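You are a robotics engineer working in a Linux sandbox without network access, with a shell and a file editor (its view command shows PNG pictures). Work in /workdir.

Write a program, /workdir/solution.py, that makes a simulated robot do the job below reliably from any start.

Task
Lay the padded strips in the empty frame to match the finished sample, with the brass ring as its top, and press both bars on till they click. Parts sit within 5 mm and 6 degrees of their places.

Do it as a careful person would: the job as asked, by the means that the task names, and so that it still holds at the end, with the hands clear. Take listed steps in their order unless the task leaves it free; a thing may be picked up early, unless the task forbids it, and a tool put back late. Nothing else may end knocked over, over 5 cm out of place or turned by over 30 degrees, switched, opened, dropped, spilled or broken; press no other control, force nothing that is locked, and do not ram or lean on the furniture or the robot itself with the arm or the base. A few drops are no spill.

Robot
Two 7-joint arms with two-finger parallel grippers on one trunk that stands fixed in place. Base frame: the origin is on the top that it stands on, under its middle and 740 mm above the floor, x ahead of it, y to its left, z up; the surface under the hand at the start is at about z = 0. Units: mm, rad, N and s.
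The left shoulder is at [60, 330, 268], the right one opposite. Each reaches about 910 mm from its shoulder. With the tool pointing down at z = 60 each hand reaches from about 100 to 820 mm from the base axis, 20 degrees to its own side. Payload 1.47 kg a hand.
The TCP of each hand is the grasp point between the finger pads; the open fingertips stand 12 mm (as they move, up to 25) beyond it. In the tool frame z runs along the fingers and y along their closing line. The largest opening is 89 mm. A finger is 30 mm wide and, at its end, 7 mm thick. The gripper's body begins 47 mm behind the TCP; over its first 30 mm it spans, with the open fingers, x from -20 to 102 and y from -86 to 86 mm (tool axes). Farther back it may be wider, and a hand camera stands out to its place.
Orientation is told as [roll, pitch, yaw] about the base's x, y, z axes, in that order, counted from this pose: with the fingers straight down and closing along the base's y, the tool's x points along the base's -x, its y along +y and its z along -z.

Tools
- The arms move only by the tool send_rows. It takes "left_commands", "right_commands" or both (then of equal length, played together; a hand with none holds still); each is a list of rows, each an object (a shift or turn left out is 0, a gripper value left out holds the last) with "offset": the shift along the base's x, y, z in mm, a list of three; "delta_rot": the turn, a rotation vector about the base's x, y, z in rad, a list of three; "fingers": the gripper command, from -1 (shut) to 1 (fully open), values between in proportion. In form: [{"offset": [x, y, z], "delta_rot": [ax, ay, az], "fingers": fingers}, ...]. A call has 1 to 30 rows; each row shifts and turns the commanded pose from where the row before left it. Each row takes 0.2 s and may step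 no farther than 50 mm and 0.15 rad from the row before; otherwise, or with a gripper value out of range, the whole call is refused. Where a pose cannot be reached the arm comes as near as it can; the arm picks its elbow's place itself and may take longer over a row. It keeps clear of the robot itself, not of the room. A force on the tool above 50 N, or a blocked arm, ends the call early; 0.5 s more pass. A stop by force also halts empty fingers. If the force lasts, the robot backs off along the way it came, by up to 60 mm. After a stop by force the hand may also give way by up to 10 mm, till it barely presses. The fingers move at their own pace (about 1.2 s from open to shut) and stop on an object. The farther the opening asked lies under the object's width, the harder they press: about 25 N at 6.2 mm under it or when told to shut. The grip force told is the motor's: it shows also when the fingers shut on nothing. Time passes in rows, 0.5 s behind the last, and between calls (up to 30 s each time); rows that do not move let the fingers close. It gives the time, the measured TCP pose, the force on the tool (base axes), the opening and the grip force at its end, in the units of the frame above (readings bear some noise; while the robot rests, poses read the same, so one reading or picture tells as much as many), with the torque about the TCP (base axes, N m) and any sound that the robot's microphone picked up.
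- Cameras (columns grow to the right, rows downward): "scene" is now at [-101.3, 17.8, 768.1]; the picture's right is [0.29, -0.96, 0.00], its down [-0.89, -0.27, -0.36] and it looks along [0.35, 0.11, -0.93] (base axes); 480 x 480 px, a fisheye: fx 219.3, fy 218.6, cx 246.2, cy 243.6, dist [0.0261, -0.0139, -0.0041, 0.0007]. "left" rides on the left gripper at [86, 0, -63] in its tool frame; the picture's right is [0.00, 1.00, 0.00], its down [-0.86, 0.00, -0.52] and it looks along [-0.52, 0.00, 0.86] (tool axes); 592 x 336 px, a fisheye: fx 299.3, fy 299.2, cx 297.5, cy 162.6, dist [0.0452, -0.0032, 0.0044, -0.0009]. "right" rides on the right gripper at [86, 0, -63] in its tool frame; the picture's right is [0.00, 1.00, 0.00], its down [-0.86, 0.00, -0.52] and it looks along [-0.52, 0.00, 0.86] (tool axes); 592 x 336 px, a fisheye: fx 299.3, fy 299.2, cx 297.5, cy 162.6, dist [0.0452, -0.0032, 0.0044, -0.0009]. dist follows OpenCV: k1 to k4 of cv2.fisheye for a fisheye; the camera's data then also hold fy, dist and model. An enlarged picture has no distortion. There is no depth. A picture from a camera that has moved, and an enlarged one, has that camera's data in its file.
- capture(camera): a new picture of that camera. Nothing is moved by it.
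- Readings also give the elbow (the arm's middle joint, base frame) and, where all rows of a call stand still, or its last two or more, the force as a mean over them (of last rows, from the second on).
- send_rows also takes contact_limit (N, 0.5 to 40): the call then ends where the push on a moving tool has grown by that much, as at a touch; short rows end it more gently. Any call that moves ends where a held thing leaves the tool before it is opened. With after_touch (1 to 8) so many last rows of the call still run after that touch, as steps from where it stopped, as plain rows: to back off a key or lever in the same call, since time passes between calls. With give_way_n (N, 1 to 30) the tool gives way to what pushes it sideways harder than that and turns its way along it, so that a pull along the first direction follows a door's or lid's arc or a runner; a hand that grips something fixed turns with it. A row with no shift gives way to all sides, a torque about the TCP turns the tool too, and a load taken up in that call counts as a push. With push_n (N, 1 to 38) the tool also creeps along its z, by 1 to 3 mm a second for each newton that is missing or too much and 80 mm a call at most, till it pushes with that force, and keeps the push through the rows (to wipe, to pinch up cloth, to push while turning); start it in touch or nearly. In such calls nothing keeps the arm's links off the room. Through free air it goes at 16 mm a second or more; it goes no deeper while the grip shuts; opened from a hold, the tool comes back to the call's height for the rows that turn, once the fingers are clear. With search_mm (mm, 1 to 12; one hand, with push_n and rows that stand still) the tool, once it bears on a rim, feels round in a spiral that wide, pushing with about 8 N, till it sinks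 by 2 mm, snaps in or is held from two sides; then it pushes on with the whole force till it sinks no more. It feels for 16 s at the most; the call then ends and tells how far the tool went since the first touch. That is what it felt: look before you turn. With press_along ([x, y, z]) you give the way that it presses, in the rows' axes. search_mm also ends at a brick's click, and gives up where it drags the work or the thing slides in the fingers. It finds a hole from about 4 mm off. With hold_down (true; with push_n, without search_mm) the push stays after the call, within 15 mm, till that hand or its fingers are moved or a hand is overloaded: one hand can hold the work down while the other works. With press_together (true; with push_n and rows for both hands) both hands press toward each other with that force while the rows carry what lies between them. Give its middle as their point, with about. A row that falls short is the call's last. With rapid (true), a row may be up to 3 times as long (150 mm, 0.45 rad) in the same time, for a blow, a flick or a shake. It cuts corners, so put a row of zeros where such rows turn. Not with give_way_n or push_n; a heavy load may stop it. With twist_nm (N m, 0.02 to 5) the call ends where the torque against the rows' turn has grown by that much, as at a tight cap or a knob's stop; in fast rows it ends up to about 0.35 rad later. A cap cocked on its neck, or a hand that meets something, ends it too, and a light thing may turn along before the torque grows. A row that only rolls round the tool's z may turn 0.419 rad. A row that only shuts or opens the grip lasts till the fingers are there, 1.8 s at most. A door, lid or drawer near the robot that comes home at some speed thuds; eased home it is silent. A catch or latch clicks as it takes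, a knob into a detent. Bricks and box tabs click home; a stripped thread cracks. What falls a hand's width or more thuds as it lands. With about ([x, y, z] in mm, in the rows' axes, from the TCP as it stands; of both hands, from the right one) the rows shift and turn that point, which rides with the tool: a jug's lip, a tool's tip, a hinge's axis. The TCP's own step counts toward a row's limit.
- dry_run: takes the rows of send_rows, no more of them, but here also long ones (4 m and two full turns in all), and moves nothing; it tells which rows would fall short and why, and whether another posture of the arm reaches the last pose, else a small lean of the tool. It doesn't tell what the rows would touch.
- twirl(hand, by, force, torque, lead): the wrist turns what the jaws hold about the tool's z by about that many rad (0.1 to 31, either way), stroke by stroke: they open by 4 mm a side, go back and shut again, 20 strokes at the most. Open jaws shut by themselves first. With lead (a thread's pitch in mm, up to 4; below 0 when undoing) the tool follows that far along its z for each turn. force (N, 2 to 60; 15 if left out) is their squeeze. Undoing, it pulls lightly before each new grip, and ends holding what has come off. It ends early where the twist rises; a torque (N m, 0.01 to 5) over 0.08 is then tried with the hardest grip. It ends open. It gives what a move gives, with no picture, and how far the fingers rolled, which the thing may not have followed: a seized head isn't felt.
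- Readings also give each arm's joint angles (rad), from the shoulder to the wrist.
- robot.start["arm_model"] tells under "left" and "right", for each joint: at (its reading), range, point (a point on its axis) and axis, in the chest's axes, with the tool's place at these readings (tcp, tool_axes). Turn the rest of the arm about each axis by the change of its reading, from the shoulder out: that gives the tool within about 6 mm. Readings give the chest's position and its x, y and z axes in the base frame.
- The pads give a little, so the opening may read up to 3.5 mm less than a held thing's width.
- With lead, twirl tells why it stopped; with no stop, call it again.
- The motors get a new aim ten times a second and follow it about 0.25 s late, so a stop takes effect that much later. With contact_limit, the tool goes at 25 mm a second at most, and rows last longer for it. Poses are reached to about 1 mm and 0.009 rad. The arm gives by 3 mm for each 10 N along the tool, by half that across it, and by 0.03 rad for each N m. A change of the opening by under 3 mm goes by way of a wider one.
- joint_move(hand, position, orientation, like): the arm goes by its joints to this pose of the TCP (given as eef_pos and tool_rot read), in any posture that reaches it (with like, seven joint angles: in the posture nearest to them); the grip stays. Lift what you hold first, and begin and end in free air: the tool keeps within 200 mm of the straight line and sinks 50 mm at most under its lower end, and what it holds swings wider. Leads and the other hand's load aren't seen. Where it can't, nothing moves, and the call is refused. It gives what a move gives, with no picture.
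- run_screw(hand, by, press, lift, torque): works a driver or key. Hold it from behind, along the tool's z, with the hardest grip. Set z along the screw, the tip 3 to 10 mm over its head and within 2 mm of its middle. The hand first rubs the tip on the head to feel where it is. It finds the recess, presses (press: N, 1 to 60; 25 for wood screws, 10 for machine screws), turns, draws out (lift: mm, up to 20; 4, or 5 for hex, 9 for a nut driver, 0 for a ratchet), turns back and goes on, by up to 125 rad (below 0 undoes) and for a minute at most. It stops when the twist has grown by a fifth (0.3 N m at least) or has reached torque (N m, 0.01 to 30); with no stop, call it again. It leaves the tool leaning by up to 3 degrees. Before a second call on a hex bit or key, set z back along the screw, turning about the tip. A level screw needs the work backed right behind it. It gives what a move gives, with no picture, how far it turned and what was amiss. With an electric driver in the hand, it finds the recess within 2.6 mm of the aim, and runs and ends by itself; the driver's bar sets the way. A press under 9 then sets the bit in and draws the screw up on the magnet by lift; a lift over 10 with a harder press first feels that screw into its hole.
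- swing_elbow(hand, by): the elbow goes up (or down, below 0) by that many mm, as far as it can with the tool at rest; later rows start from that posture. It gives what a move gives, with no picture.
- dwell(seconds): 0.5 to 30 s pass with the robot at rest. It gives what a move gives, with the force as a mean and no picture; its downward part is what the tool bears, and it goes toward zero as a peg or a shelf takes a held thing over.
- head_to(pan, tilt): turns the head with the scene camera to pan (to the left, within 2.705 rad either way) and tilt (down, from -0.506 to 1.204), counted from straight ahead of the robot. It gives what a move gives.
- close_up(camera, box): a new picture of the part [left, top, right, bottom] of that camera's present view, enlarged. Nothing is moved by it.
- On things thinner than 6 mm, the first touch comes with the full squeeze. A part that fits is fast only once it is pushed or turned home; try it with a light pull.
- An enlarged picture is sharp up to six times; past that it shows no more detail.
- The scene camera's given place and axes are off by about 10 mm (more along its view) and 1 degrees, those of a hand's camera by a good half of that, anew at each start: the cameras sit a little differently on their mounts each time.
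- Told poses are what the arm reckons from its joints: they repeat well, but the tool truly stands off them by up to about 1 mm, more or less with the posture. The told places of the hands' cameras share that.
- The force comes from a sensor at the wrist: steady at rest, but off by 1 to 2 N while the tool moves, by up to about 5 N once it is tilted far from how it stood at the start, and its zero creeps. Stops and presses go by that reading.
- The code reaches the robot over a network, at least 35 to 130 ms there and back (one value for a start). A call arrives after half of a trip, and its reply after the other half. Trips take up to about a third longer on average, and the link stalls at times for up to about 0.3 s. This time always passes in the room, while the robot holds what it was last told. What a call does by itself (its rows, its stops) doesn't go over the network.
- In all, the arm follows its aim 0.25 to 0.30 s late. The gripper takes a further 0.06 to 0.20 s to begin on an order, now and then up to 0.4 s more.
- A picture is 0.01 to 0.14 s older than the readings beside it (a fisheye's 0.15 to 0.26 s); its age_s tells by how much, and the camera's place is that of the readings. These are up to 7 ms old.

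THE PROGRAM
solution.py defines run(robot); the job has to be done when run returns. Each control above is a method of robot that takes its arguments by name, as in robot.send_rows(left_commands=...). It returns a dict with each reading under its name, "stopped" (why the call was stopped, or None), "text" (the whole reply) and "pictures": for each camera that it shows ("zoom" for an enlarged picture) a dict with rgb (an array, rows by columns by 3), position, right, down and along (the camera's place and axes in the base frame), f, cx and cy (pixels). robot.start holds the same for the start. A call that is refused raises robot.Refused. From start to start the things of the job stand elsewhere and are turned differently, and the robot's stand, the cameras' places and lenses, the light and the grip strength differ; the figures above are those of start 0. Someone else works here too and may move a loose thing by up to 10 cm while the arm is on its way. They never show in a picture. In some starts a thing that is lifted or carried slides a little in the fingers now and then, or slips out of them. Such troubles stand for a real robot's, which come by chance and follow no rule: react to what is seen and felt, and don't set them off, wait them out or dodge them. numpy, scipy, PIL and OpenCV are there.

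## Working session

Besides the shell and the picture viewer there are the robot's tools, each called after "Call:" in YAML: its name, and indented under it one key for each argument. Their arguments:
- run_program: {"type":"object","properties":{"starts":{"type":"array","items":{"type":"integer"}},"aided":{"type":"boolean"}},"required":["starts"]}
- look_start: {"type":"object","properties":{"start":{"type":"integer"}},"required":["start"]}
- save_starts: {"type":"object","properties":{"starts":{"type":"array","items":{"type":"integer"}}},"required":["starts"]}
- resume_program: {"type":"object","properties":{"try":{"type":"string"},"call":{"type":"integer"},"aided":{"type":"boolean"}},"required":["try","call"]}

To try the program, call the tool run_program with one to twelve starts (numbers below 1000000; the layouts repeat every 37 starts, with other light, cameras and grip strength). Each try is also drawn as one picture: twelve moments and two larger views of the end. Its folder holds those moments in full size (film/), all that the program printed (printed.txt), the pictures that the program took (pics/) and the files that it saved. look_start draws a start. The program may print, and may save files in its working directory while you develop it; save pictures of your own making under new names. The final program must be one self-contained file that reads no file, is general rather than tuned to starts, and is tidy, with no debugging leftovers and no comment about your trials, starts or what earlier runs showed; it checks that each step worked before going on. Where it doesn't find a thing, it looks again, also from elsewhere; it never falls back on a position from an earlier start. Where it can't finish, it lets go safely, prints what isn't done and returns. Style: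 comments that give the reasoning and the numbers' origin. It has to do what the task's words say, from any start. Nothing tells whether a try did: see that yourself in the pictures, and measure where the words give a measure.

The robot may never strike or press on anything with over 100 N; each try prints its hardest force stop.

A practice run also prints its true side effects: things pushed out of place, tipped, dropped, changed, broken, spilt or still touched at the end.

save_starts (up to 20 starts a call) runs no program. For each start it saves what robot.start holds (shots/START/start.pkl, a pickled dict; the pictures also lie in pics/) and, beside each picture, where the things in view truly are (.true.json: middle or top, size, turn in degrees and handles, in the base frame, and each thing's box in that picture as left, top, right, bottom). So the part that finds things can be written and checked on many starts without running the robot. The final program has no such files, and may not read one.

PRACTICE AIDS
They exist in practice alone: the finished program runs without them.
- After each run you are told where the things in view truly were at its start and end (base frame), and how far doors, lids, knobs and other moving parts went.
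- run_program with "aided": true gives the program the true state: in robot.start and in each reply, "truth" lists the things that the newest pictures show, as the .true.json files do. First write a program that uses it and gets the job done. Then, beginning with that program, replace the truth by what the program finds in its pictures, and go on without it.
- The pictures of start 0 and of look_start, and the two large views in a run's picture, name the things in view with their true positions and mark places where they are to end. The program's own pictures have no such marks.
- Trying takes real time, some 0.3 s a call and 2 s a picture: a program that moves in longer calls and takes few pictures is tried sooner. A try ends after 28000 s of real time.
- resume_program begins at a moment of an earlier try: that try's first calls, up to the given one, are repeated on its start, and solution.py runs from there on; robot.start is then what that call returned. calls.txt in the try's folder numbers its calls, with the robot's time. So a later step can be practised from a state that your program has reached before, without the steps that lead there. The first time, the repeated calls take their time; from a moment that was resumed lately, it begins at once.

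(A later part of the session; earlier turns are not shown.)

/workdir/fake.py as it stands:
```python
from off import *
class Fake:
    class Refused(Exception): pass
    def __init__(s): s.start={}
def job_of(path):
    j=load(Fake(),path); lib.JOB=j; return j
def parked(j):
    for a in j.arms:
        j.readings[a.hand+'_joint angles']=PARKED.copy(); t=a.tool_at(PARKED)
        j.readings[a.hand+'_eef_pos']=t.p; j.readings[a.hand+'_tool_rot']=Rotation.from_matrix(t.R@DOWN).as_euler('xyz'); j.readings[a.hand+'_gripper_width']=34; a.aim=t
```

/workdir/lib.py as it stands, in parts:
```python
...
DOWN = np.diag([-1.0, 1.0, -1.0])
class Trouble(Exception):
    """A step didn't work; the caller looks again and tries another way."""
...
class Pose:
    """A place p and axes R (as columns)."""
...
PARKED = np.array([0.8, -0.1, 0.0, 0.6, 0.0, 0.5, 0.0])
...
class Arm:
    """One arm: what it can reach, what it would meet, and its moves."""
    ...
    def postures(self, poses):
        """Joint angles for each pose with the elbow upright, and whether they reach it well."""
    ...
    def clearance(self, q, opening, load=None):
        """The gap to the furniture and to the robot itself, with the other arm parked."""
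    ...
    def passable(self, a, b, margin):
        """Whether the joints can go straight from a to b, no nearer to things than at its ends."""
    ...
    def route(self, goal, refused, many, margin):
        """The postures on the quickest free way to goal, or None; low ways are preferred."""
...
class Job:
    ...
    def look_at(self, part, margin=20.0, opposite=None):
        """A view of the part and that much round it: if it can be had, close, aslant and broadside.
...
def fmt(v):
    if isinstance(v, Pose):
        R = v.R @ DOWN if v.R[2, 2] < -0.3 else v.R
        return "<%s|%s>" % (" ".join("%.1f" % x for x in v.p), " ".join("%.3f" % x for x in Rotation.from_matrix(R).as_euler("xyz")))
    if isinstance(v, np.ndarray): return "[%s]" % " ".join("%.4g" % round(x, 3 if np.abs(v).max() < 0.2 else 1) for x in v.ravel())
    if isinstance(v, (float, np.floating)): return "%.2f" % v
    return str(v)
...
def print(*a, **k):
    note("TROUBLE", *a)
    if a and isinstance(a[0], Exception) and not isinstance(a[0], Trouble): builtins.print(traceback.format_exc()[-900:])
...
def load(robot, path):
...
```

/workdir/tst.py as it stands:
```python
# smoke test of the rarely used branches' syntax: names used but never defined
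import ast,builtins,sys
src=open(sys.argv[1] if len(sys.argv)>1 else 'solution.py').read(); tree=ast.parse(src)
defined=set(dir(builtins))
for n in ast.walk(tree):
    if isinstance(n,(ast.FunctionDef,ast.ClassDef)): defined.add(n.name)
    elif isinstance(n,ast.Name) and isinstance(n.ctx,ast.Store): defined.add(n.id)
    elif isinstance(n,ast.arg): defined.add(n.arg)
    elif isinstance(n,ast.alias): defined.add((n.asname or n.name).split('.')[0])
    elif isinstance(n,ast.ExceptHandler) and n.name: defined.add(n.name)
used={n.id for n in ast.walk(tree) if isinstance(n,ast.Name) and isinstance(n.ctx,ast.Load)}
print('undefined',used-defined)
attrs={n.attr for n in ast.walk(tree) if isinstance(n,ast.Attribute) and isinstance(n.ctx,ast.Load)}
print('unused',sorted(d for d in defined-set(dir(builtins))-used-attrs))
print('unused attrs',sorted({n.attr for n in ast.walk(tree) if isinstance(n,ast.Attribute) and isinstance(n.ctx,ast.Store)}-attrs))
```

```bash
cd /workdir && cat > j8.py <<'EOF'
from fake import *
j=job_of('runs/041_start81/p04.pkl'); parked(j)
arm=j.arms[0]
st=pickle.load(open('runs/041_start81/p04.pkl','rb')); aim=Pose(*st['arms'][0][2][1:])
q=arm.postures([aim])[0][0]
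j.readings['left_joint angles']=q; j.readings['left_eef_pos']=aim.p; j.readings['left_tool_rot']=Rotation.from_matrix(aim.R@DOWN).as_euler('xyz'); arm.aim=aim
for f in j.furniture: print(fmt(f[0]),np.round(f[1]),np.round(f[2]))
part=j.parts[5]; print(part,fmt(part.pose))
def travel(s,pose):
    q,_=s.postures([pose]); q=q[0]
    print(s.hand,fmt(pose),q.round(2),s.clearance(q[None],32).round())
    for a,name in ((s.q,'here'),(np.append(PARKED[:6],q[6]),'parked')):
        qq=np.linspace(a,q,25); print(name,s.clearance(qq,32).round().astype(int), s.passable(a,q,0))
    print('route',s.route(q,[],True,0) is not None)
    raise Trouble('x')
lib.Arm.travel=travel
for k in range(3):
    try: j.look_at(part)
    except Trouble: pass
EOF
OMP_NUM_THREADS=1 python3 j8.py
```

```text
<0.0 0.0 0.0|0.000 0.000 -0.004> [  714. -3000. -1000.] [3000. 3000. 3000.]
<0.0 0.0 0.0|0.000 0.000 -0.004> [-3000. -3000. -1000.] [3000. -911. 3000.]
<0.0 0.0 0.0|0.000 0.000 -0.004> [  250.   380. -1000.] [3000. 3000. 3000.]
<593.7 -290.3 128.2|1.111 0.001 -1.544> [-118 -125 -200] [118 145   8]
<593.7 -290.3 0.0|0.000 0.000 -1.544> [-105  -75    0] [105 150  35]
the cream piece of 72 mm <232.5 447.5 13.0|0.000 0.000 1.571>
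  77 #255 look left z=170.00 slant=0.50 side=0.45 across=0.63
left <175.6 528.7 170.0|0.000 0.000 0.393> [-1.04 -0.86  0.    2.89  0.    1.11  2.49] [12.]
here [  73  131  133  111   76   59   38   18    7   -5  -11  -15  -23  -59
 -104 -140 -168 -145 -159 -131 -108  -79  -49  -19   12] False
parked [  68   60   51   41   31   19    7   -5  -19  -34  -50  -66  -78 -105
 -129 -157 -183 -192 -173 -140 -111  -81  -50  -19   12] False
route False
  77 #255 look left z=250.00 slant=0.50 side=0.00 across=0.50
left <171.0 447.5 250.0|0.000 0.000 -0.000> [-0.81 -1.22  0.    2.79  0.    1.57  2.33] [13.]
here [  73  125  133  117   88   61   39   28   21   18   19   17   14  -15
  -44  -80 -107 -106  -86  -95  -69  -49  -28   -7   13] False
parked [  68   60   52   44   36   29   23   18   15   13   -6  -26  -45  -63
  -80  -74  -92 -108 -104  -91  -65  -47  -27   -7   13] False
route False
  77 #255 look left z=250.00 slant=0.50 side=-0.45 across=0.45
left <99.8 509.0 250.0|0.000 0.000 -1.571> [-1.35 -1.11  0.    2.76  0.    1.5   0.22] [33.]
here [  73  133  133  107   75   45   21    8   -5   -9  -16  -35  -75 -108
 -136 -149 -182 -167 -122  -77  -33    6   35   48   33] False
parked [  68   57   46   35   24   14    5   -1   -4  -21  -52  -82 -111 -136
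 -163 -155 -136 -104  -72  -45  -17   11   37   40   33] False
route False
```

```bash
cd /workdir && cat src/c_see.py
```

```text
# ---------------------------------------------------------------------------- seeing

# Colours as log(R/G), log(B/G) and log G, less those of the table's wood in the same picture:
# that takes out each camera's cast and exposure. Measured on the parts' upper faces.
CLOTHS = {"red": (0.78, 0.30, -0.77), "orange": (0.61, -0.03, -0.41), "pink": (0.21, 0.36, -0.12),
          "yellow": (-0.02, -0.56, 0.10), "green": (-0.60, -0.13, -0.19),
          "teal": (-0.78, 0.29, -0.24), "blue": (-0.40, 0.71, -0.41),
          "cream": (-0.12, 0.13, 0.23), "white": (-0.19, 0.29, 0.36)}
PALETTE = {**CLOTHS, "brown": (0.08, 0.07, -0.49), "wood": (0, 0, 0), "tray": (-0.22, 0.30, -0.45)}
BACKING, SHADED_BACKING = (-0.12, 0.20, 0.0), (-0.07, 0.11)
# The two pale cloths are hardly told from the backing but by their checks, this many mm apart.
CHECKS = {"white": 5.05, "cream": 6.1}
GREY = np.array(CLOTHS["white"][:2])


def colour_cost(colour, known, shade=0.35):
    """How unlike a known colour each pixel is, as minus a log likelihood.

    Shade and glare wash a colour out toward grey and change its brightness, but keep its hue,
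    so the hue is held to most strictly.
    """
    strength = np.linalg.norm(known[:2] - GREY)
    u = (known[:2] - GREY) / strength if strength > 0.1 else unit(-GREY)
    a, b = colour[..., 0] - known[0], colour[..., 1] - known[1]
    along, across = 0.04 + 0.2 * strength, 0.025 + 0.05 * strength
    return (((a * u[0] + b * u[1]) / along) ** 2 + ((a * u[1] - b * u[0]) / across) ** 2
            + ((colour[..., 2] - known[2]) / shade) ** 2) / 2 + np.log(along * across)


def classify(colour):
    """For each name in the palette, how likely each pixel is to show that colour."""
    cost = np.stack([colour_cost(colour, known) for known in PALETTE.values()]).astype(np.float32)
    odds = np.exp(cost.min(0) - cost)
    return dict(zip(PALETTE, odds / odds.sum(0)))


def sample(image, uv):
    uv = uv.astype(np.float32)
    grid = uv if uv.ndim == 3 else uv[None]
    out = cv2.remap(image, grid[..., 0], grid[..., 1], cv2.INTER_LINEAR,
                    borderMode=cv2.BORDER_REPLICATE)
    return out if uv.ndim == 3 else out[0]


class View:
    """A picture with its camera; mount corrects where the camera is told to be."""

    def __init__(self, picture, mount=np.zeros(6)):
        self.rgb = picture["rgb"].astype(np.float32)
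        axes = np.stack([picture[k] for k in ("right", "down", "along")], 1)
        self.told = Pose(picture["position"], Rotation.from_matrix(axes).as_matrix())
        self.pose = self.told.nudged(mount)
        self.f = np.array([picture["f"], picture.get("fy", picture["f"])])
        self.centre = np.array([picture["cx"], picture["cy"]])
        self.dist = picture.get("dist")
        self.clear = np.ones(self.rgb.shape[:2], np.float32)
        self.clear[[0, 1, -2, -1]] = self.clear[:, [0, 1, -2, -1]] = 0
        # The added 6 keeps the grain of dark pixels from swamping their ratios.
        log = np.log(cv2.GaussianBlur(self.rgb, (0, 0), 0.8) + 6)
        colour = np.stack([log[..., 0] - log[..., 1], log[..., 2] - log[..., 1], log[..., 1]], -1)
        self.colour = colour - self.wood(colour[::3, ::3].reshape(-1, 3))

    @staticmethod
    def wood(pixels):
        """The wood is the commonest bright colour whose blue lacks 1.5 times what its red gains."""
        a, b, light = pixels.T
        near = (b < -0.15) & (b > -0.55) & (np.abs(a + 0.65 * b) < 0.08) & (light > 4.4)
        wood = np.array([0.2, -0.3, 4.9], np.float32)
        for _ in range(3):
            if near.sum() > 100:
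                wood = np.median(pixels[near], 0)
            near = (np.hypot(a - wood[0], b - wood[1]) < 0.07) & (light > 4.4)
        return wood

    def project(self, points, pose=None):
        pose = pose or self.pose
        q = (points - pose.p) @ pose.R
        if self.dist is None:
            return self.centre + self.f * q[..., :2] / np.maximum(q[..., 2:], 1)
        r = np.hypot(q[..., 0], q[..., 1]) + 1e-9
        angle = np.arctan2(r, q[..., 2])
        bent = angle * np.polyval([*self.dist[::-1], 1], angle ** 2)
        return self.centre + self.f * q[..., :2] * (bent / r)[..., None]

    def shows(self, uv):
        return sample(self.clear, uv) > 0.9

    def pixels_per_mm(self, point):
        return self.f[0] / np.linalg.norm(point - self.pose.p)

    def covered(self, points):
        """The pixels that a convex body with these points covers."""
        mask = np.zeros(self.clear.shape, np.uint8)
        points = points[unit(points - self.pose.p) @ self.pose.R[:, 2] > 0.15]
        if len(points) > 2:
            cv2.fillConvexPoly(mask, cv2.convexHull(self.project(points).round().astype(np.int32)), 1)
        return mask > 0

    def block(self, points):
        """Leaves out what a convex body with these points hides."""
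        self.clear = np.where(self.covered(points), np.float32(0), self.clear)

    def block_box(self, pose, low, high):
        self.block(pose(box_points(low, high, 5)))

    def block_balls(self, centres, radii):
        for centre, radius in zip(centres, radii):
            # The balls right at the camera stand for its own mount, which it doesn't see.
            if np.linalg.norm(centre - self.pose.p) > radius + 60:
                self.block(centre + radius * BALL)

    def edges(self, like, image, uv, normal, reach):
        """Along each normal, the point within reach pixels where like falls from 1 to 0.

        Gives these points and how clear each fall is. The colours say which edge it is; the
        image's slope there says where it is, to a part of a pixel.
        """
        t = np.arange(-np.ceil(reach) - 5, np.ceil(reach) + 5.01, 0.5)
        line = uv[:, None] + t[None, :, None] * normal[:, None]
        aside = (normal[:, ::-1] * (1, -1))[:, None]
        total = np.cumsum(np.mean([sample(like, line + k * aside) for k in (-1.5, 0, 1.5)], 0), 1)
        values = np.atleast_3d(np.mean([sample(image, line + k * aside) for k in (-1.5, 0, 1.5)], 0))
        i = np.arange(10, len(t) - 10)
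        fall = (total[:, i - 1] - total[:, i - 9] - total[:, i + 8] + total[:, i]) / 8
        best = (fall * (1 - 0.3 * (t[i] / reach) ** 2)).argmax(1)
        rows = np.arange(len(uv))
        around = values[rows[:, None], i[best][:, None] + np.arange(-5, 6)]
        slope = np.linalg.norm(around[:, 2:] - around[:, :-2], axis=-1)
        slope = np.maximum(slope - 0.5 * slope.max(1, keepdims=True), 0) + 1e-6
        found = t[i[best]] + 0.5 * slope @ np.arange(-4, 5) / slope.sum(1)
        return uv + found[:, None] * normal, fall[rows, best]


class Edges:
    """Points on a body's edges, matched with where one view shows those edges."""

    def __init__(self, view, like, image, pose, points, along, inward, reach):
        uv = view.project(pose(points))
        normal = unit(view.project(pose(points + 0.1 * along)) - uv)[:, ::-1] * (1, -1)
        inside = view.project(pose(points + 0.1 * inward)) - uv
        normal *= -np.sign((inside * normal).sum(1))[:, None]
        shown = view.shows(uv - 3 * normal) & view.shows(uv + 3 * normal)
        self.view, self.tried = view, points[shown]
        found, clear = view.edges(like, image, uv, normal, reach)
        good = shown & (clear > 0.3)
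        self.points, self.found, self.normal = points[good], found[good], normal[good]

    def misses(self, pose, camera=None, stretch=1.0):
        uv = self.view.project(pose(self.points * (stretch, 1, 1)), camera)
        return ((uv - self.found) * self.normal).sum(1)

    def support(self, pose, camera=None, stretch=1.0):
        """The share of the edges in view that were found about where the body has them."""
        allowed = max(1.5, 0.8 * self.view.pixels_per_mm(pose.p))
        close = np.exp(-(self.misses(pose, camera, stretch) / allowed) ** 2)
        return close.sum() / max(len(self.tried), 6)


def backing_stands_out(part, eye):
    return eye[2] < part.waist and not part.is_bar and part.colour not in CHECKS


def silhouette(part, eye):
    """The edges that bound a part's coloured faces as seen from eye, in its own axes.

    Gives points on them, their directions, directions into the colour, and the whole outline.
    """
    vertices = np.vstack([part.body, part.foot]) if part.is_bar else part.body
    rays = vertices - eye
    w = unit(-eye)
    u = unit(np.cross(w, np.eye(3)[np.abs(w).argmin()]))
    flat = np.stack([rays @ u, rays @ np.cross(w, u)], 1) / np.maximum(rays @ w, 1)[:, None]
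    order = cv2.convexHull(flat.astype(np.float32) * 1e3, returnPoints=False).ravel()
    hull, in_body = vertices[order], order < len(part.body)
    # A line from a bar's cap to its stem only spans the step between them.
    sides = [(a, b, -(a + b)) for a, b, real in
             zip(hull, np.roll(hull, 1, 0), in_body == np.roll(in_body, 1)) if real]
    if backing_stands_out(part, eye):
        # The grey backing is in view: the colour ends at its near edges, not at the pad's far ones.
        sides = [s for s in sides if max(s[0][2], s[1][2]) > part.waist + 3.1]
        x, y, z = part.foot[-1]
        for s in (1, -1):
            if s * eye[0] > x or not sides:
                sides.append((np.array([s * x, -y, z]), np.array([s * x, y, z]), s * X + Z))
            if s * eye[1] > y:
                sides.append((np.array([-x, s * y, z]), np.array([x, s * y, z]), s * Y + Z))
    rows = []
    for a, b, inward in sides:
        # Ends are short but alone tell the place along the part, so they are sampled closer.
        length = np.linalg.norm(b - a)
        count = int(min(length / 2, 6 + length / 8) + 0.4)
        rows += [(a + (b - a) * (k + 0.5) / count, (b - a) / length, unit(inward))
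                 for k in range(count)]
    outline = np.concatenate([np.linspace(a, b, 6) for a, b in zip(hull, np.roll(hull, -1, 0))])
    return (*np.reshape(rows or [(X, Y, Z)], (-1, 3, 3)).transpose(1, 0, 2), outline)


def own_share(colours, own, other):
    """For each of the colours, its share among the own pixels against that among the others."""
    shape = np.array([64, 64, 32])
    bins = np.clip((colours + (1.2, 1.2, 2.4)) / (0.04, 0.04, 0.13), 0, shape - 1)
    bins = np.ravel_multi_index(bins.astype(int).T, shape)

    def share(weights):
        count = np.bincount(bins, weights, shape.prod()).astype(np.float32).reshape(shape)
        return gaussian_filter(count / (count.sum() + 10), 0.75, truncate=3).ravel()[bins]

    own, other = share(own), share(other)
    return own / (own + other + 2e-5)


def own_colours(view, part, pose):
    """How much each pixel looks like the inside of the part's outline rather than its surround."""
    eye = pose.inv()(view.pose.p)
    inside = np.zeros(view.clear.shape, np.uint8)
    cv2.fillPoly(inside, [view.project(pose(silhouette(part, eye)[3])).round().astype(np.int32)], 1)
    if backing_stands_out(part, eye):
        inside[view.covered(pose(box_points(part.foot[0], part.foot[-1], 5)))] = 0
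    band = max(5.0, 9 * view.pixels_per_mm(pose.p))
    away = cv2.distanceTransform(1 - inside, cv2.DIST_L2, 3)
    near = away < 2 * band + 8
    own, other = cv2.erode(inside, np.ones((3, 3))), (away > 1.5) & (away < band)
    like = np.zeros(inside.shape, np.float32)
    like[near] = own_share(view.colour[near], (own * view.clear)[near], (other * view.clear)[near])
    return like


@dataclass
class Fit:
    pose: Pose
    length: float = 0.0
    score: float = 0.0      # the share of the part's outline or area that the views bear out
    ends: tuple = (0, 0)    # for each end, the share that is found; -1 where no view shows it


def fit_part(views, part, guess, spread, reaches, stretch=1e-4):
    """Fits the part's outline to the views, looking within each of reaches (mm) in turn.

    spread tells how far it may shift along and turn about its own axes from guess, and
    stretch by what share its length may differ.
    """
    def match(view, pose, reach):
        points, along, inward, _ = silhouette(part, pose.inv()(view.pose.p))
        pixels = max(2.0, reach * view.pixels_per_mm(pose.p))
        return Edges(view, own_colours(view, part, pose), view.rgb, pose, points, along, inward, pixels)

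    x = np.zeros(7)
    for reach in reaches:
        matches = [match(view, guess.nudged(x[:6]), reach) for view in views]
        if sum(len(m.points) for m in matches) < 10:
            return Fit(guess)
        x = solve(lambda y: np.concatenate([m.misses(guess.nudged(y[:6]), stretch=1 + y[6])
                                            for m in matches]), x, (*spread, stretch))
    pose = guess.nudged(x[:6])
    score = np.mean([m.support(pose, None, 1 + x[6]) for m in matches])
    # End faces lie in shade, so they are found less exactly; 4 mm still tells parts apart.
    matches, ends = [match(view, pose, 4) for view in views], []
    for side in (1, -1):
        counts = [[(side * points[:, 0] > part.half[0] - 3.2).sum() for points in (m.points, m.tried)]
                  for m in matches]
        ends.append(max([found / tried for found, tried in counts if tried >= 5], default=-1))
    return Fit(pose, part.size[0] * (1 + x[6]), score, ends)


def levelled(views, part, fit, grounds):
    """The fit held to lying flat at one of these heights, where it nearly says so already.

    An outline tells little about how a part is rolled, and the pads don't quite square it.
    A bar's is the less sure, as its stem can't be told from the shadow under its cap.
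    """
    pose = fit.pose
    own_up = max([X, -X] + [roll[2] for roll in part.rolls], key=lambda up: up @ pose.R[2])
    up, normal = np.abs(own_up).argmax(), pose.R @ own_up
    roll, height = (0.32, 6) if part.is_bar else (0.22, 4.5)
    # With one end on a tray it would rise by the tray's height or more over its length.
    rise = 0 if up == 0 else abs(pose.R[2, 0]) * part.size[0]
    if normal[2] < np.cos(roll) or rise > 0.55 * TRAY:
        return fit
    R, upward = Rotation.align_vectors([Z], [normal])[0].as_matrix() @ pose.R, np.arange(3) == up
    spread = (*np.where(upward, 0.2, 3), *np.where(upward, 0.05, 0.002))
    best = (0.7 * fit.score, fit)
    for guess in (part.resting(*pose.p[:2], R, ground) for ground in grounds):
        if abs(guess.p[2] - pose.p[2]) < height:
            flat = fit_part(views, part, guess, spread, (2.5, 1.5))
            flat.pose.p[2] = guess.p[2]
            best = max(best, (flat.score, flat), key=lambda b: b[0])
    return best[1]


class Patch:
    """What some views show of a part's colour near a level guess, taken as an area.

    Edges are exact, but a shadow or a tray's rim passes for one. An area is not so easily
    mistaken, so it finds the part and its length, and the edges only finish the fit.
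    """

    def __init__(self, views, part, guess):
        self.views, self.part, self.guess = views, part, guess
        self.maps = [np.dstack([self.likeness(view), view.clear]) for view in views]
        self.random = np.random.default_rng(0)

    def likeness(self, view):
        """From 1 to -1, how much each pixel looks like what has the part's colour near the guess."""
        part, guess = self.part, self.guess
        inner, outer, near = (view.covered(guess(box_points(-part.half - by, part.half + by, 5)))
                              for by in ((4, 4, 0), (25, 20, 0), (45, 30, 0)))
        named = classify(view.colour[near])
        # A strip that fell may show its grey backing.
        pale = kind(part) == "white" or (part.fell and not part.is_bar)
        own = sum(named[name] for name in {part.colour, *CHECKS} if pale or name == part.colour)
        own, clear = own * inner[near], view.clear[near]
        like = np.full(near.shape, -1, np.float32)
        like[near] = 2 * own_share(view.colour[near], own * clear, (outer[near] - own) * clear) - 1
        # What is hidden speaks against it a little, so that a fit ends where the view does.
        like[view.clear == 0] = -0.1
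        return cv2.GaussianBlur(like, (0, 0), 0.5 * view.pixels_per_mm(guess.p))

    def weigh(self, p, R, length):
        """For many poses and lengths: the area that agrees, that in view, and the agreement in that."""
        p, R, stretch = (a.astype(np.float32) for a in (p, R, length[:, None] / self.part.size[0]))
        sums = 0
        for view, image in zip(self.views, self.maps):
            points, normals, _ = self.part.skin
            facing = (unit((view.pose.p - p[0]) @ R[0] - points) * normals).sum(1) > -0.25
            points, normals, areas = (a[facing] for a in self.part.skin)
            areas = areas * np.where(np.abs(normals[:, 0]) > 0.7, 1, stretch)
            points = points * np.where(X > 0, stretch, 1)[:, None] @ R.transpose(0, 2, 1) + p[:, None]
            normals, rays = normals @ R.transpose(0, 2, 1), view.pose.p.astype(np.float32) - points
            # Areas count as they show in the picture, or coming nearer would cost nothing.
            areas = (areas * np.maximum((unit(rays) * normals).sum(-1), 0)
                     * ((view.pose.p[2] - self.guess.p[2]) / rays[..., 2]) ** 2)
            like, clear = np.moveaxis(sample(image, view.project(points)), -1, 0)
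            # The top must have the colour; a side may lie in deep shade or be the backing.
            must = np.clip((normals[..., 2] - 0.3) / 0.55, 0.1, 1)
            terms = [np.maximum(like, like * must), clear * must, clear * must * like]
            sums = sums + (areas * terms).sum(-1)
        return sums

    def climb(self, fit, spread, rounds):
        """Improves a fit by drawing ever closer round the best quarter of 48 random changes.

        spread is that of the shifts and turns in level axes, and of the length.
        """
        level, mean, scatter = fit.pose.level().R, np.zeros(7), 0.5 * np.eye(7)

        def changed(x):
            x = x * spread
            return (fit.pose.p + x[:, :3] @ level.T,
                    Rotation.from_rotvec(x[:, 3:6] @ level.T).as_matrix() @ fit.pose.R,
                    np.maximum(fit.length + x[:, 6], 10))

        weights = np.log(12.5 / np.arange(1, 13))
        weights /= weights.sum()
        area = self.weigh(*changed(mean[None]))[1, 0] + 1
        for _ in range(rounds):
            z = self.random.standard_normal((24, 7))
            x = mean + np.vstack([0 * z[:1], z, -z]) @ np.linalg.cholesky(scatter).T
            value = self.weigh(*changed(x))[0] / area - 0.003 * (x ** 2).sum(1)
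            steps = x[np.argsort(-value)[:12]] - mean
            mean = mean + weights @ steps
            scatter = 0.25 * scatter + 0.75 * (steps.T * weights) @ steps + 1e-9 * np.eye(7)
        p, R, length = changed(mean[None])
        agreeing, in_view, agreement = self.weigh(p, R, length)[:, 0]
        return agreeing, Fit(Pose(p[0], R[0]), length[0], agreement / (in_view + 1))

    def fit(self, length):
        """The part's best pose and length; its height and slope too, given two views."""
        part, lever = self.part, max(self.part.half[0], 25)
        shapes = [np.eye(3)]
        if part.size[0] < 40:
            # So short a piece shows its direction poorly, and may as well stand on an edge.
            shapes += [turn(Y, np.pi / 2)] * (part.fell or part.is_square)
            shapes = [turn(Z, k * np.pi / 4) @ R for R in shapes for k in range(4)]
        starts = [Fit(self.guess @ Pose(R=R), length) for R in shapes]

        def slack(fit):
            """The next strip is 20 mm longer; a length that stands upright can't be told."""
            return not part.is_square and abs(fit.pose.R[2, 0]) < 0.7

        fit = max((self.climb(start, (8, 5, 0, 0, 0, 6 / lever, 12 * slack(start)), 6)
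                   for start in starts), key=lambda found: found[0])[1]
        depth, stretch = len(self.views) > 1, 8 * slack(fit)
        if part.is_bar:
            # Bars are all of one length, but the rails have their colour and would add to it.
            fit.length, stretch = part.size[0], 0
        fit = self.climb(fit, (5, 4, 7 * depth, 0, 6 / lever * depth, 3 / lever, stretch), 12)[1]
        # An end counts as seen where a view shows what lies just beyond it.
        beyond = box_points((fit.length / 2 + 2, -4, 4), (fit.length / 2 + 8, 4, 4))
        seen = [any(view.shows(view.project(fit.pose(beyond * (side, 1, 1)))).all()
                    for view in self.views) for side in (1, -1)]
        fit.ends, hidden = np.where(seen, 1, -1), max(0, part.size[0] - fit.length) * (not all(seen))
        fit.pose = fit.pose @ Pose(X * hidden * (fit.ends[1] - fit.ends[0]) / 4)
        fit.length += hidden
        return fit


def face(view, part, pose, side):
    """The colours along the middle of the padded face (side 1) or of the backing (-1), in steps
    of a millimetre, and which of them the view shows."""
    along = np.arange(4 - part.half[0], part.half[0] - 4)
    grid = np.stack(np.broadcast_arrays(along[:, None], np.arange(-3, 4), side * part.half[2]), -1)
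    uv = view.project(pose(grid))
    return sample(view.colour, uv).mean(1), view.shows(uv).all(1)


def checks(part, colours, shown):
    """How far the brightness along a face swings at the pale cloth's period, and at others."""
    light = (colours[:, 2] - gaussian_filter(colours[:, 2], 3)) * shown
    periods = np.arange(3, 12, 0.04)
    waves = np.abs(np.exp(2j * np.pi * np.arange(len(light)) / periods[:, None]) @ light)
    waves *= 2 / max(shown.sum(), 1)
    return waves[np.abs(periods / CHECKS[part.colour] - 1) < 0.04].max(), np.median(waves)


def top_agrees(view, part, pose):
    """The share of an upright part's top that looks as it should."""
    colours, shown = face(view, part, pose, 1)
    # Brightness says little here, as the hand casts its shadow.
    own, backing, wood = (colour_cost(colours, known, shade=3.0)
                          for known in (PALETTE[part.colour], BACKING, PALETTE["wood"]))
    if part.colour not in CHECKS:
        return shown @ (1.0 * (own < np.minimum(backing, wood) + 1)) / max(shown.sum(), 1)
    # Checks stand 4 to 10 times over the other periods; mere grain stays under 3.
    peak, others = checks(part, colours, shown)
    return (shown @ (1.0 * (np.minimum(own, backing) < wood + 1)) / max(shown.sum(), 1)
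            * np.interp(peak / (others + 1e-9), (2.5, 4), (0.5, 1)))


def backing_odds(view, part, pose):
    """How much likelier it is that the face where this pose has the backing is that than cloth."""
    eye = pose.inv()(view.pose.p)
    colours, shown = face(view, part, pose, -1)
    if part.is_bar or -eye[2] - part.half[2] < 0.2 * np.hypot(*eye[1:]) or shown.mean() < 0.4:
        return 1.0
    on_top = pose.R[2, 2] < -0.75
    if part.colour in CHECKS:
        # The backing swings by under 0.6 %, cloth by 1 to 2 %; on a shaded side often by less.
        return (3.0 if on_top else 1.2) / (1 + (checks(part, colours, shown)[0] / 0.006) ** 2)
    # The share of the way from the backing's colour to the cloth's.
    plain = BACKING[:2] if on_top else SHADED_BACKING
    way = np.subtract(PALETTE[part.colour][:2], plain)
    tint = (np.median(colours[shown, :2], 0) - plain) @ way / (way @ way)
    return 10 ** np.interp(tint, (0.05, 0.35), (1, -1))


def belief_in(part, R):
    """How likely the part is to lie with the axes R, from what has happened to it."""
    # Most parts lie upright, and only one that fell can lie upside down.
    belief = 1.0 if R[2, 2] > 0.75 else 0.75 if part.fell else 0.5 * (R[2, 2] > -0.75)
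    return belief * (3 ** (R[:2, 2] @ part.facing) if part.felt in (None, part.width(R)) else 0.03)


def bar_section(views, part, patch):
    """A bar's pose from the lines that the corners of its T-shaped section draw along it.

    Its outline alone looks much the same whichever way it is rolled.
    """
    y, z = part.half[1:]
    corners = np.array([(0, s * a, b) for s in (1, -1) for a, b in (
        (y - 0.4, z - 0.4), (y - 0.4, part.waist + 0.4), (STEM / 2, part.waist), (STEM / 2, -z))])
    rolls = np.array([turn(X, angle) for angle in np.arange(0, 2 * np.pi, np.pi / 30)])
    shifts = np.array(list(itertools.product([0], np.arange(-7, 7.1, 0.5), np.arange(-9, 9.1, 0.75))))
    # Unless it leans on something it rests in one of four ways; that counts like one more line.
    nearness = rolls[:, 2] @ np.array(part.rolls)[:, 2].T
    score = (np.log([belief_in(part, patch.R @ roll) for roll in rolls])
             + 0.8 * (nearness.max(1) > np.cos(0.13)))[:, None]
    sunk = np.array([part.below(patch.R @ roll) for roll in rolls])[:, None] - patch(shifts)[:, 2]
    score = score - ((shifts / (1, 5, 7)) ** 2).sum(1) / 2 - (sunk.clip(0) / 2) ** 2 / 2
    places = (corners @ rolls.transpose(0, 2, 1))[:, None] + shifts[:, None]
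    t, along = np.arange(-32, 32, 0.25), np.arange(-60, 61, 3)[:, None, None] * X
    for view in views:
        eye = patch.inv()(view.pose.p) * (0, 1, 1)
        across = unit(np.cross(X, eye))
        uv = view.project(patch(along + t[:, None] * across))
        shown = cv2.erode(np.uint8(view.shows(uv)), np.ones((1, 9)))
        change = np.gradient(np.log(sample(view.rgb, uv) + 6), 0.25, axis=1)
        slope = np.linalg.norm((change * shown[..., None]).sum(0), axis=-1) / (shown.sum(0) + 3)
        # A peak of the slope is a line; a corner in view that draws none speaks against the pose.
        lines = np.tanh((slope - gaussian_filter(slope, 6)).clip(0) / 0.03) - 0.35
        rays = corners[:, None] + np.arange(1, 25)[:, None] * (unit(eye) @ rolls)[:, None, None]
        seen = np.minimum(box_distance(rays, (-1, 0.5 - y, part.waist + 0.5), (1, y - 0.5, z - 0.5)),
                          box_distance(rays, (-1, -STEM / 2, -z), (1, STEM / 2, z - 1))).min(-1) > 0
        at = places @ across / (1 - places @ eye / (eye @ eye))
        # Corners that fall on the same line share it.
        middle = at[:, len(shifts) // 2]
        crowd = (np.exp(-((middle[:, None] - middle[..., None]) / 1.5) ** 2) * seen[:, None]).sum(-1)
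        score = score + (np.interp(at, t, lines) * (seen / np.maximum(crowd, 1))[:, None]).sum(-1)
    i, j = np.unravel_index(score.argmax(), score.shape)
    note("   section", patch @ Pose(shifts[j], rolls[i]), roll=wrap(i * np.pi / 30), ways=score.max(1)[[0, 11, 49, 30]], best=score.max())
    # The lines tell the roll to about a quarter of a radian.
    rests = nearness[i].max() > np.cos(0.25)
    return patch @ Pose(shifts[j], part.rolls[nearness[i].argmax()] if rests else rolls[i])


def fit_lying(views, part, patch, grounds):
    """From a patch's pose, the best fit of the edges among the ways that it can be rolled."""
    spread, found = np.array((3, 2, 2.5, 0.15, 2.5 / max(part.half[0], 25), 0.04)), []
    if part.is_bar and part.fell:
        along = fit_part(views, part, patch, spread, (3, 2, 1.5), 0.03).pose.R[:, 0]
        across = unit(np.cross(Z, along))
        guess = bar_section(views, part, Pose(patch.p, np.array([along, across, np.cross(along, across)]).T))
        fit = fit_part(views, part, guess, spread * (1, 0.1, 0.1, 0.02, 0.1, 0.1), (3, 2, 1.5), 0.03)
        return levelled(views, part, fit, grounds)
    # A patch is put about a millimetre too high, as the shaded foot of a side hardly counts.
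    top = patch.p[2] - 1.2 + part.half @ np.abs(patch.R[2])
    for R in (patch.R @ roll for roll in part.rolls):
        belief = belief_in(part, R)
        if belief:
            guess = Pose((*patch.p[:2], top - part.below(-R)), R)
            fit = fit_part(views, part, guess, spread, (3, 2, 1.5), 0.03)
            # Nothing lies under the table.
            fit.pose.p[2] = max(fit.pose.p[2], part.below(fit.pose.R))
            fit = levelled(views, part, fit, grounds)
            odds = np.prod([backing_odds(view, part, fit.pose) for view in views])
            found.append((belief * odds * fit.score ** 2, fit))
            note("   way", fit.pose, belief=belief, odds=odds, o=fit.score)
    return max(found, key=lambda f: f[0])[1]
```

```bash
cd /workdir && cat src/d_chart.py; ./final.sh /tmp/final.py; python3 tst.py /tmp/final.py; awk 'length>100' /tmp/final.py | wc -l; awk 'length>110' /tmp/final.py | wc -l; wc /tmp/final.py
```

```text
@dataclass
class Blob:
    """A patch of one colour on a chart, taken as a rectangle."""
    pose: Pose
    length: float
    cut: bool     # it runs into ground that wasn't seen, so it may be longer
    view: View


class Chart:
    """Views laid flat at the height of the parts' tops and classed by colour."""

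    CELL, HEIGHT = 2.5, 16.0

    def __init__(self, views, low, high):
        xs, ys = (np.arange(a, b, self.CELL) for a, b in zip(low, high))
        self.points = np.stack([*np.meshgrid(xs, ys, indexing="ij"),
                                np.full((len(xs), len(ys)), self.HEIGHT)], -1)
        self.views, self.source = views, np.zeros(self.points.shape[:2], int)
        self.like, best = {}, np.full(self.source.shape, np.inf)
        # Each view has its own exposure, so they are classed first and joined afterward.
        for i, view in enumerate(views):
            uv = view.project(self.points)
            off_middle = np.linalg.norm(uv / view.clear.shape[::-1] - 0.5, axis=-1)
            take = view.shows(uv) & (off_middle < best)
            best[take], self.source[take] = off_middle[take], i
            for name, like in self.classed(sample(view.colour, uv), view.shows(uv)).items():
                self.like[name] = np.where(take, like, self.like.get(name, np.float32(0)))
        self.seen = best < np.inf

    def classed(self, colour, seen):
        # Shadows are taken out by the brightness of the wood within about 50 mm.
        wood = (classify(colour)["wood"] > 0.9) * seen.astype(np.float32)
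        colour[..., 2] -= (cv2.GaussianBlur(wood * colour[..., 2], (0, 0), 20)
                           / (cv2.GaussianBlur(wood, (0, 0), 20) + 0.02))
        like = classify(colour)
        # Pale cloth differs from felt, trays and walls only in being narrow: it is either
        # brighter than what lies on both sides of it, or it has wood on both sides.
        bare = cv2.morphologyEx(like["wood"], cv2.MORPH_OPEN, self.disc(8))
        brighter, on_wood = (cv2.morphologyEx(np.where(seen, image, 1).astype(np.float32),
                                              cv2.MORPH_TOPHAT, self.disc(20))
                             for image in (colour[..., 2], 1 - bare))
        pale = like["white"] + like.pop("cream")
        like["white"] = np.maximum(pale * (brighter > 0.1), (pale + like["tray"]) * (on_wood > 0.5))
        # Between a rail and a strip the felt is narrow too, but it stands out far less.
        like["bright"] = pale * (brighter > 0.3)
        # Warm light on a wall can come nearer to wood than to any other colour, but not this near.
        like["table"] = np.float32(np.hypot(colour[..., 0], colour[..., 1]) < 0.075)
        return like

    def disc(self, radius):
        return cv2.getStructuringElement(cv2.MORPH_ELLIPSE, (2 * int(radius / self.CELL) + 1,) * 2)

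    def within(self, pose, half, margin=0.0):
        return box_distance(pose.inv()(self.points)[..., :2], -half[:2], half[:2]) < margin

    def at(self, image, points):
        """What an image of the chart's cells holds at these points."""
        return sample(image, (points - self.points[0, 0])[..., 1::-1] / self.CELL)

    def blobs(self, colour, allowed):
        """The patches of that colour in the allowed cells that are large enough for a part."""
        mask = ((self.like[colour] > 0.4) & allowed).astype(np.uint8)
        # Where two colours meet, their blend makes a thin line of a third; opening drops it.
        mask = cv2.morphologyEx(cv2.medianBlur(mask, 3), cv2.MORPH_OPEN, self.disc(5))
        count, label = cv2.connectedComponents(mask)
        rim = cv2.dilate((~self.seen).astype(np.uint8), self.disc(6)) > 0
        found = []
        for cells in (np.argwhere(label == i) for i in range(1, count)):
            while len(cells) * self.CELL ** 2 > 300:
                xy = self.points[tuple(cells.T)][:, :2].astype(np.float32)
                own = np.ones(len(xy), bool)
                if min(cv2.minAreaRect(xy)[1]) > 65:
                    own = self.fullest_band(xy)
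                (x, y), (a, b), angle = cv2.minAreaRect(xy[own])
                pose = Pose.flat(x, y, self.HEIGHT, np.radians(angle + 90 * (b > a)))
                view = self.views[np.bincount(self.source[tuple(cells[own].T)]).argmax()]
                # Seen at a slant, a part's end face adds to its length.
                sight = pose.inv()(view.pose.p)
                length = max(a, b) - 0.6 * HIGH * abs(sight[0] / sight[2])
                if own.sum() * self.CELL ** 2 > 300:
                    found.append(Blob(pose, length, rim[tuple(cells[own].T)].sum() > 5, view))
                cells = cells[~own]
        return found

    @staticmethod
    def fullest_band(xy):
        """Of parts that touch, the longest: the points in the fullest straight band of 40 mm."""
        bands = []
        for angle in np.arange(0, np.pi, 0.05):
            across = xy @ (np.cos(angle), np.sin(angle))
            middles = np.arange(across.min(), across.max(), 4)
            bands.append(max(np.abs(across - middles[:, None]) < 20, key=np.sum))
        return max(bands, key=np.sum)

    def find_frame(self):
        """The brown square with the brass ring outside one side; its y points to the ring."""
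        brown = self.like["brown"] - 0.3 * self.seen.astype(np.float32)
        grid = np.arange(-130, 130.1, self.CELL)
        grid = np.stack([*np.meshgrid(grid, grid, indexing="ij"), np.zeros((len(grid),) * 2)], -1)
        best = (0.35, None)
        for yaw in np.arange(0, np.pi / 2, 0.045):
            out = np.abs(np.abs(grid @ turn(Z, yaw)).max(-1) - (INNER + OUTER) / 2)
            kernel = (out < 7) / (out < 7).sum() - 0.5 * ((out > 12) & (out < 20)) / (out < 8).sum()
            match = cv2.filter2D(brown, -1, kernel, borderType=cv2.BORDER_CONSTANT)
            if match.max() > best[0]:
                best = (match.max(), Pose.flat(*self.points.reshape(-1, 3)[match.argmax(), :2], 0, yaw))
        if best[1] is None:
            return None
        turns = [best[1] @ Pose.flat(0, 0, 0, k * np.pi / 2) for k in range(4)]
        brass = [self.like["yellow"][self.within(t @ Pose(Y * RING), np.array([16, 16]))].sum()
                 for t in turns]
        return turns[np.argmax(brass)], max(brass) > 2 * sorted(brass)[-2] + 8

    def find_walls(self):
        """Whatever borders the table behind and at its sides, as three boxes."""
        top = cv2.morphologyEx(cv2.medianBlur(self.like["table"], 5), cv2.MORPH_OPEN, self.disc(18)) > 0
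        # Nearer the robot a wooden floor shows beside the table, so only its far half counts.
        xy = self.points[top & (self.points[..., 0] > 480)][:, :2]
        # Each edge is the median of the outermost points in bands of 20 mm across it.
        def edge(across, along):
            bands = (along // 20).astype(int)
            return np.array([(along[bands == b].mean(), across[bands == b].max())
                             for b in np.unique(bands)]).T
        along, far = edge(*xy.T)
        table = Pose.flat(0, 0, 0, -np.arctan(theilslopes(far, along)[0]))
        x, y = (xy @ table.R[:2, :2]).T
        far, left, right = (np.median(edge(*way)[1]) for way in ((x, y), (y, x), (-y, x)))
        return [(table, (far, -3e3, -1e3), (3e3, 3e3, 3e3)),
                (table, (-3e3, -3e3, -1e3), (3e3, -right, 3e3)),
                (table, (250, left, -1e3), (3e3, 3e3, 3e3))]


def frame_edges(view, frame, reach, covered=()):
    """Matches the rails' upper edges that stand out against what lies beyond them.

    Their lower edges are left out, as their walls are dark; so are the sides that a bar covers.
    """
    # Brown is redder than the line on which wood, felt and trays lie, and darker than wood.
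    redness = view.colour[..., 0] + 0.65 * view.colour[..., 1]
    odds = np.clip((redness - 0.06) / 0.018 - 3 * (view.colour[..., 2] + 0.25), -30, 30)
    like = ((redness < 0.33) / (1 + np.exp(-odds))).astype(np.float32)
    eye, rows = frame.inv()(view.pose.p), []
    for out in (X, -X, Y, -Y):
        along = np.cross(Z, out)
        for t in np.arange(-88, 89, 4):
            by_peg_or_ring = out[1] and (abs(abs(t) - PEG_ALONG) < 7 or abs(t) < 19)
            if by_peg_or_ring or out[1] in covered:
                continue
            # From up to 14 mm outside a rail, its outer wall shows under 2 pixels wide.
            if eye @ out < OUTER + 14:
                z = RAIL if eye @ out < OUTER else RAIL / 2
                rows.append((OUTER * out + t * along + z * Z, along, -out))
            if eye @ out > INNER:
                rows.append((INNER * out + t * along + RAIL * Z, along, out))
    # A shadow's edge can lie within 2 mm of a rail's, but only the rail's changes the redness.
    # Blur draws that change toward the darker side, which the weight by brightness undoes.
    image = np.clip(redness, -0.02, 0.25) * np.exp(view.colour[..., 2] / 2)
    return Edges(view, like, image, frame, *np.array(rows).transpose(1, 0, 2),
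                 max(2.0, reach * view.pixels_per_mm(frame.p)))


def slid(frame, by):
    return frame @ Pose.flat(by[0], by[1], 0, by[2])


def fit_frame(view, guess, covered=()):
    """The frame's pose from one view, or None unless rails that run both ways bear it out."""
    x = np.zeros(3)
    for reach in (7, 3, 1.5):
        match = frame_edges(view, slid(guess, x), reach, covered)
        if len(match.points) < 25:
            return None
        x = solve(lambda y: match.misses(slid(guess, y)), x, (4, 4, 0.04))
    close = match.points[np.abs(match.misses(slid(guess, x))) < 1.5]
    on_sides = np.abs(close[:, 0]) > 90
    if min(on_sides.sum(), (~on_sides).sum()) < 12 or len(close) < 0.4 * len(match.tried):
        return None
    return slid(guess, x)


def fit_mount(views, guess):
    """A hand camera's true place and the frame's pose, from views of the frame from all round.

    An error in the mount turns with the hand while the frame stays, which tells the two apart.
    Gives None unless all views agree, as they won't if the frame was moved between them.
    """
    x = np.zeros(9)
    for reach in (12, 8, 5, 2.5, 1.5):
        for view in views:
            view.pose = view.told.nudged(x[:6])
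        matches = [frame_edges(view, slid(guess, x[6:]), reach) for view in views]
        if min(len(m.points) for m in matches) < 15:
            return None
        x = solve(lambda y: np.concatenate([m.misses(slid(guess, y[6:]), m.view.told.nudged(y[:6]))
                                            for m in matches]),
                  x, (8, 8, 8, 0.02, 0.02, 0.02, 20, 20, 0.1), rounds=4, noise=0.3)
    frame = slid(guess, x[6:])
    agree = min(m.support(frame, m.view.told.nudged(x[:6])) for m in matches) > 0.5
    return (x[:6], frame) if agree else None


# ---------------------------------------------------------------------------- the sample

def cabin():
    """The log cabin's 17 places as (round, x, y, length, runs along x), in laying order.

    Each round is an L of a short and a long strip; they go round the middle on alternate
    corners. The order works from the corner at (+x, -y) to the opposite one, so that each
    piece can be slid toward +x and -y against others or the rails.
    """
    inward, outward = [], []
    for k in range(4):
        side, off = SQUARE + 2 * WIDE * k, (SQUARE + WIDE) / 2 + WIDE * k
        inward = [(2 * k + 1, WIDE / 2, -off, side + WIDE, True),
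                  (2 * k + 1, off, 0, side, False)] + inward
        outward += [(2 * k + 2, -off, -WIDE / 2, side + WIDE, False),
                    (2 * k + 2, 0, off, side + 2 * WIDE, True)]
    return inward + [(0, 0, 0, SQUARE, True)] + outward


# The eight ways in which that pattern can lie in a square: turned and mirrored.
LAYS = [turn(Z, k * np.pi / 2).round() @ mirror
        for mirror in (np.eye(3), np.array([[0, -1, 0], [-1, 0, 0], [0, 0, 1]])) for k in range(4)]


def find_sample(view):
    """The pixel around which the most cloth colours lie close together."""
    like = classify(view.colour)
    size = int(130 * view.f[0] / 950)
    strong = [c for c in CLOTHS if c not in ("white", "cream")]
    spread = sum(np.sqrt(cv2.blur(((like[c] > 0.6) * view.clear).astype(np.float32), (size, size))
                         .clip(0, 0.1)) for c in strong)
    spread = cv2.GaussianBlur(spread, (0, 0), size / 4)
    return np.array(np.unravel_index(spread.argmax(), spread.shape)[::-1], float)


def read_sample(view):
    """From an enlarged picture: the sample's pose, how its pattern lies, each round's colour."""
    points, rounds = [], []
    for n, x, y, length, along_x in cabin():
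        for t, s in itertools.product(np.arange(5, length - 4, 11) - length / 2, (-6, 0, 6)):
            points.append((x + t, y + s, 0) if along_x else (x + s, y + t, 0))
            rounds.append(n)
    # The bars hide the outer half of the outermost strips.
    keep = np.abs(points).max(1) < 85
    points, rounds = np.array(points)[keep], np.array(rounds)[keep]
    members = np.eye(9)[rounds].T / np.bincount(rounds)[:, None]
    smooth = cv2.GaussianBlur(view.colour * np.float32([1, 1, 0.5]), (0, 0), 2)
    # It leans back on its easel and faces the robot, its middle about 135 mm up.
    ray = view.pose.R @ (*(find_sample(view) - view.centre) / view.f, 1)
    start = Pose(view.pose.p + ray * (135 - view.pose.p[2]) / ray[2],
                 turn(Y, 0.45) @ np.array([-Y, Z, -X]).T)
    steps = np.array([10, 10, 40, 0.1, 0.1, 0.03])

    def unevenness(x, lay):
        colours = sample(smooth, view.project(start.nudged(x * steps)(points @ lay.T)))
        return (members @ (colours - (members @ colours)[rounds]) ** 2).sum() + 1e-3 * x[2:] @ x[2:]

    # A pattern and its mirror image have the same colours, so four lays are tried here.
    tries = [(np.array([a, b, 0, 0, 0, 0]), k) for k in range(4)
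             for a, b in itertools.product(np.arange(-3.5, 3.6, 0.7), repeat=2)]
    x, k = min(tries, key=lambda t: unevenness(t[0], LAYS[t[1]]))
    best = minimize(unevenness, x, (LAYS[k],), "Powell", options={"xtol": 0.02, "ftol": 1e-3})
    pose = start.nudged(best.x * steps)
    colours = members @ sample(view.colour, view.project(pose(points @ LAYS[k].T)))
    # Leaning toward the light, the sample is brighter or darker than the table as a whole.
    colours[:, 2] += np.mean([c[2] for c in CLOTHS.values()]) - colours[:, 2].mean()
    cost = np.array([colour_cost(colours, known) for known in CLOTHS.values()]).T
    names = [list(CLOTHS)[i] for i in linear_sum_assignment(cost)[1]]

    def seam_darkness(lay):
        """Where each round's two strips would meet, how much darker it is than just beside."""
        dark = []
        for n, x, y, length, along_x in cabin():
            if 0 < n < 8 and not along_x:
                end = y + length / 2 * (1 if n % 2 == 0 else -1)
                grid = box_points((x - 5, end - 5, 0), (x + 5, end + 5, 0), 11)[::11]
                light = sample(view.colour, view.project(pose(grid @ lay.T)))[:, 2]
                light = light.reshape(11, 11).mean(0)
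                dark.append(np.median(light) - light.min())
        return np.median(dark)

    lay = max((LAYS[k], LAYS[k + 4]), key=seam_darkness)
    return (pose, lay, names) if best.fun < 0.15 else None
undefined set()
unused ['_', '__call__', '__init__', '__matmul__', '__str__', 'run']
unused attrs []
51
1
  2506  17170 131039 /tmp/final.py
```

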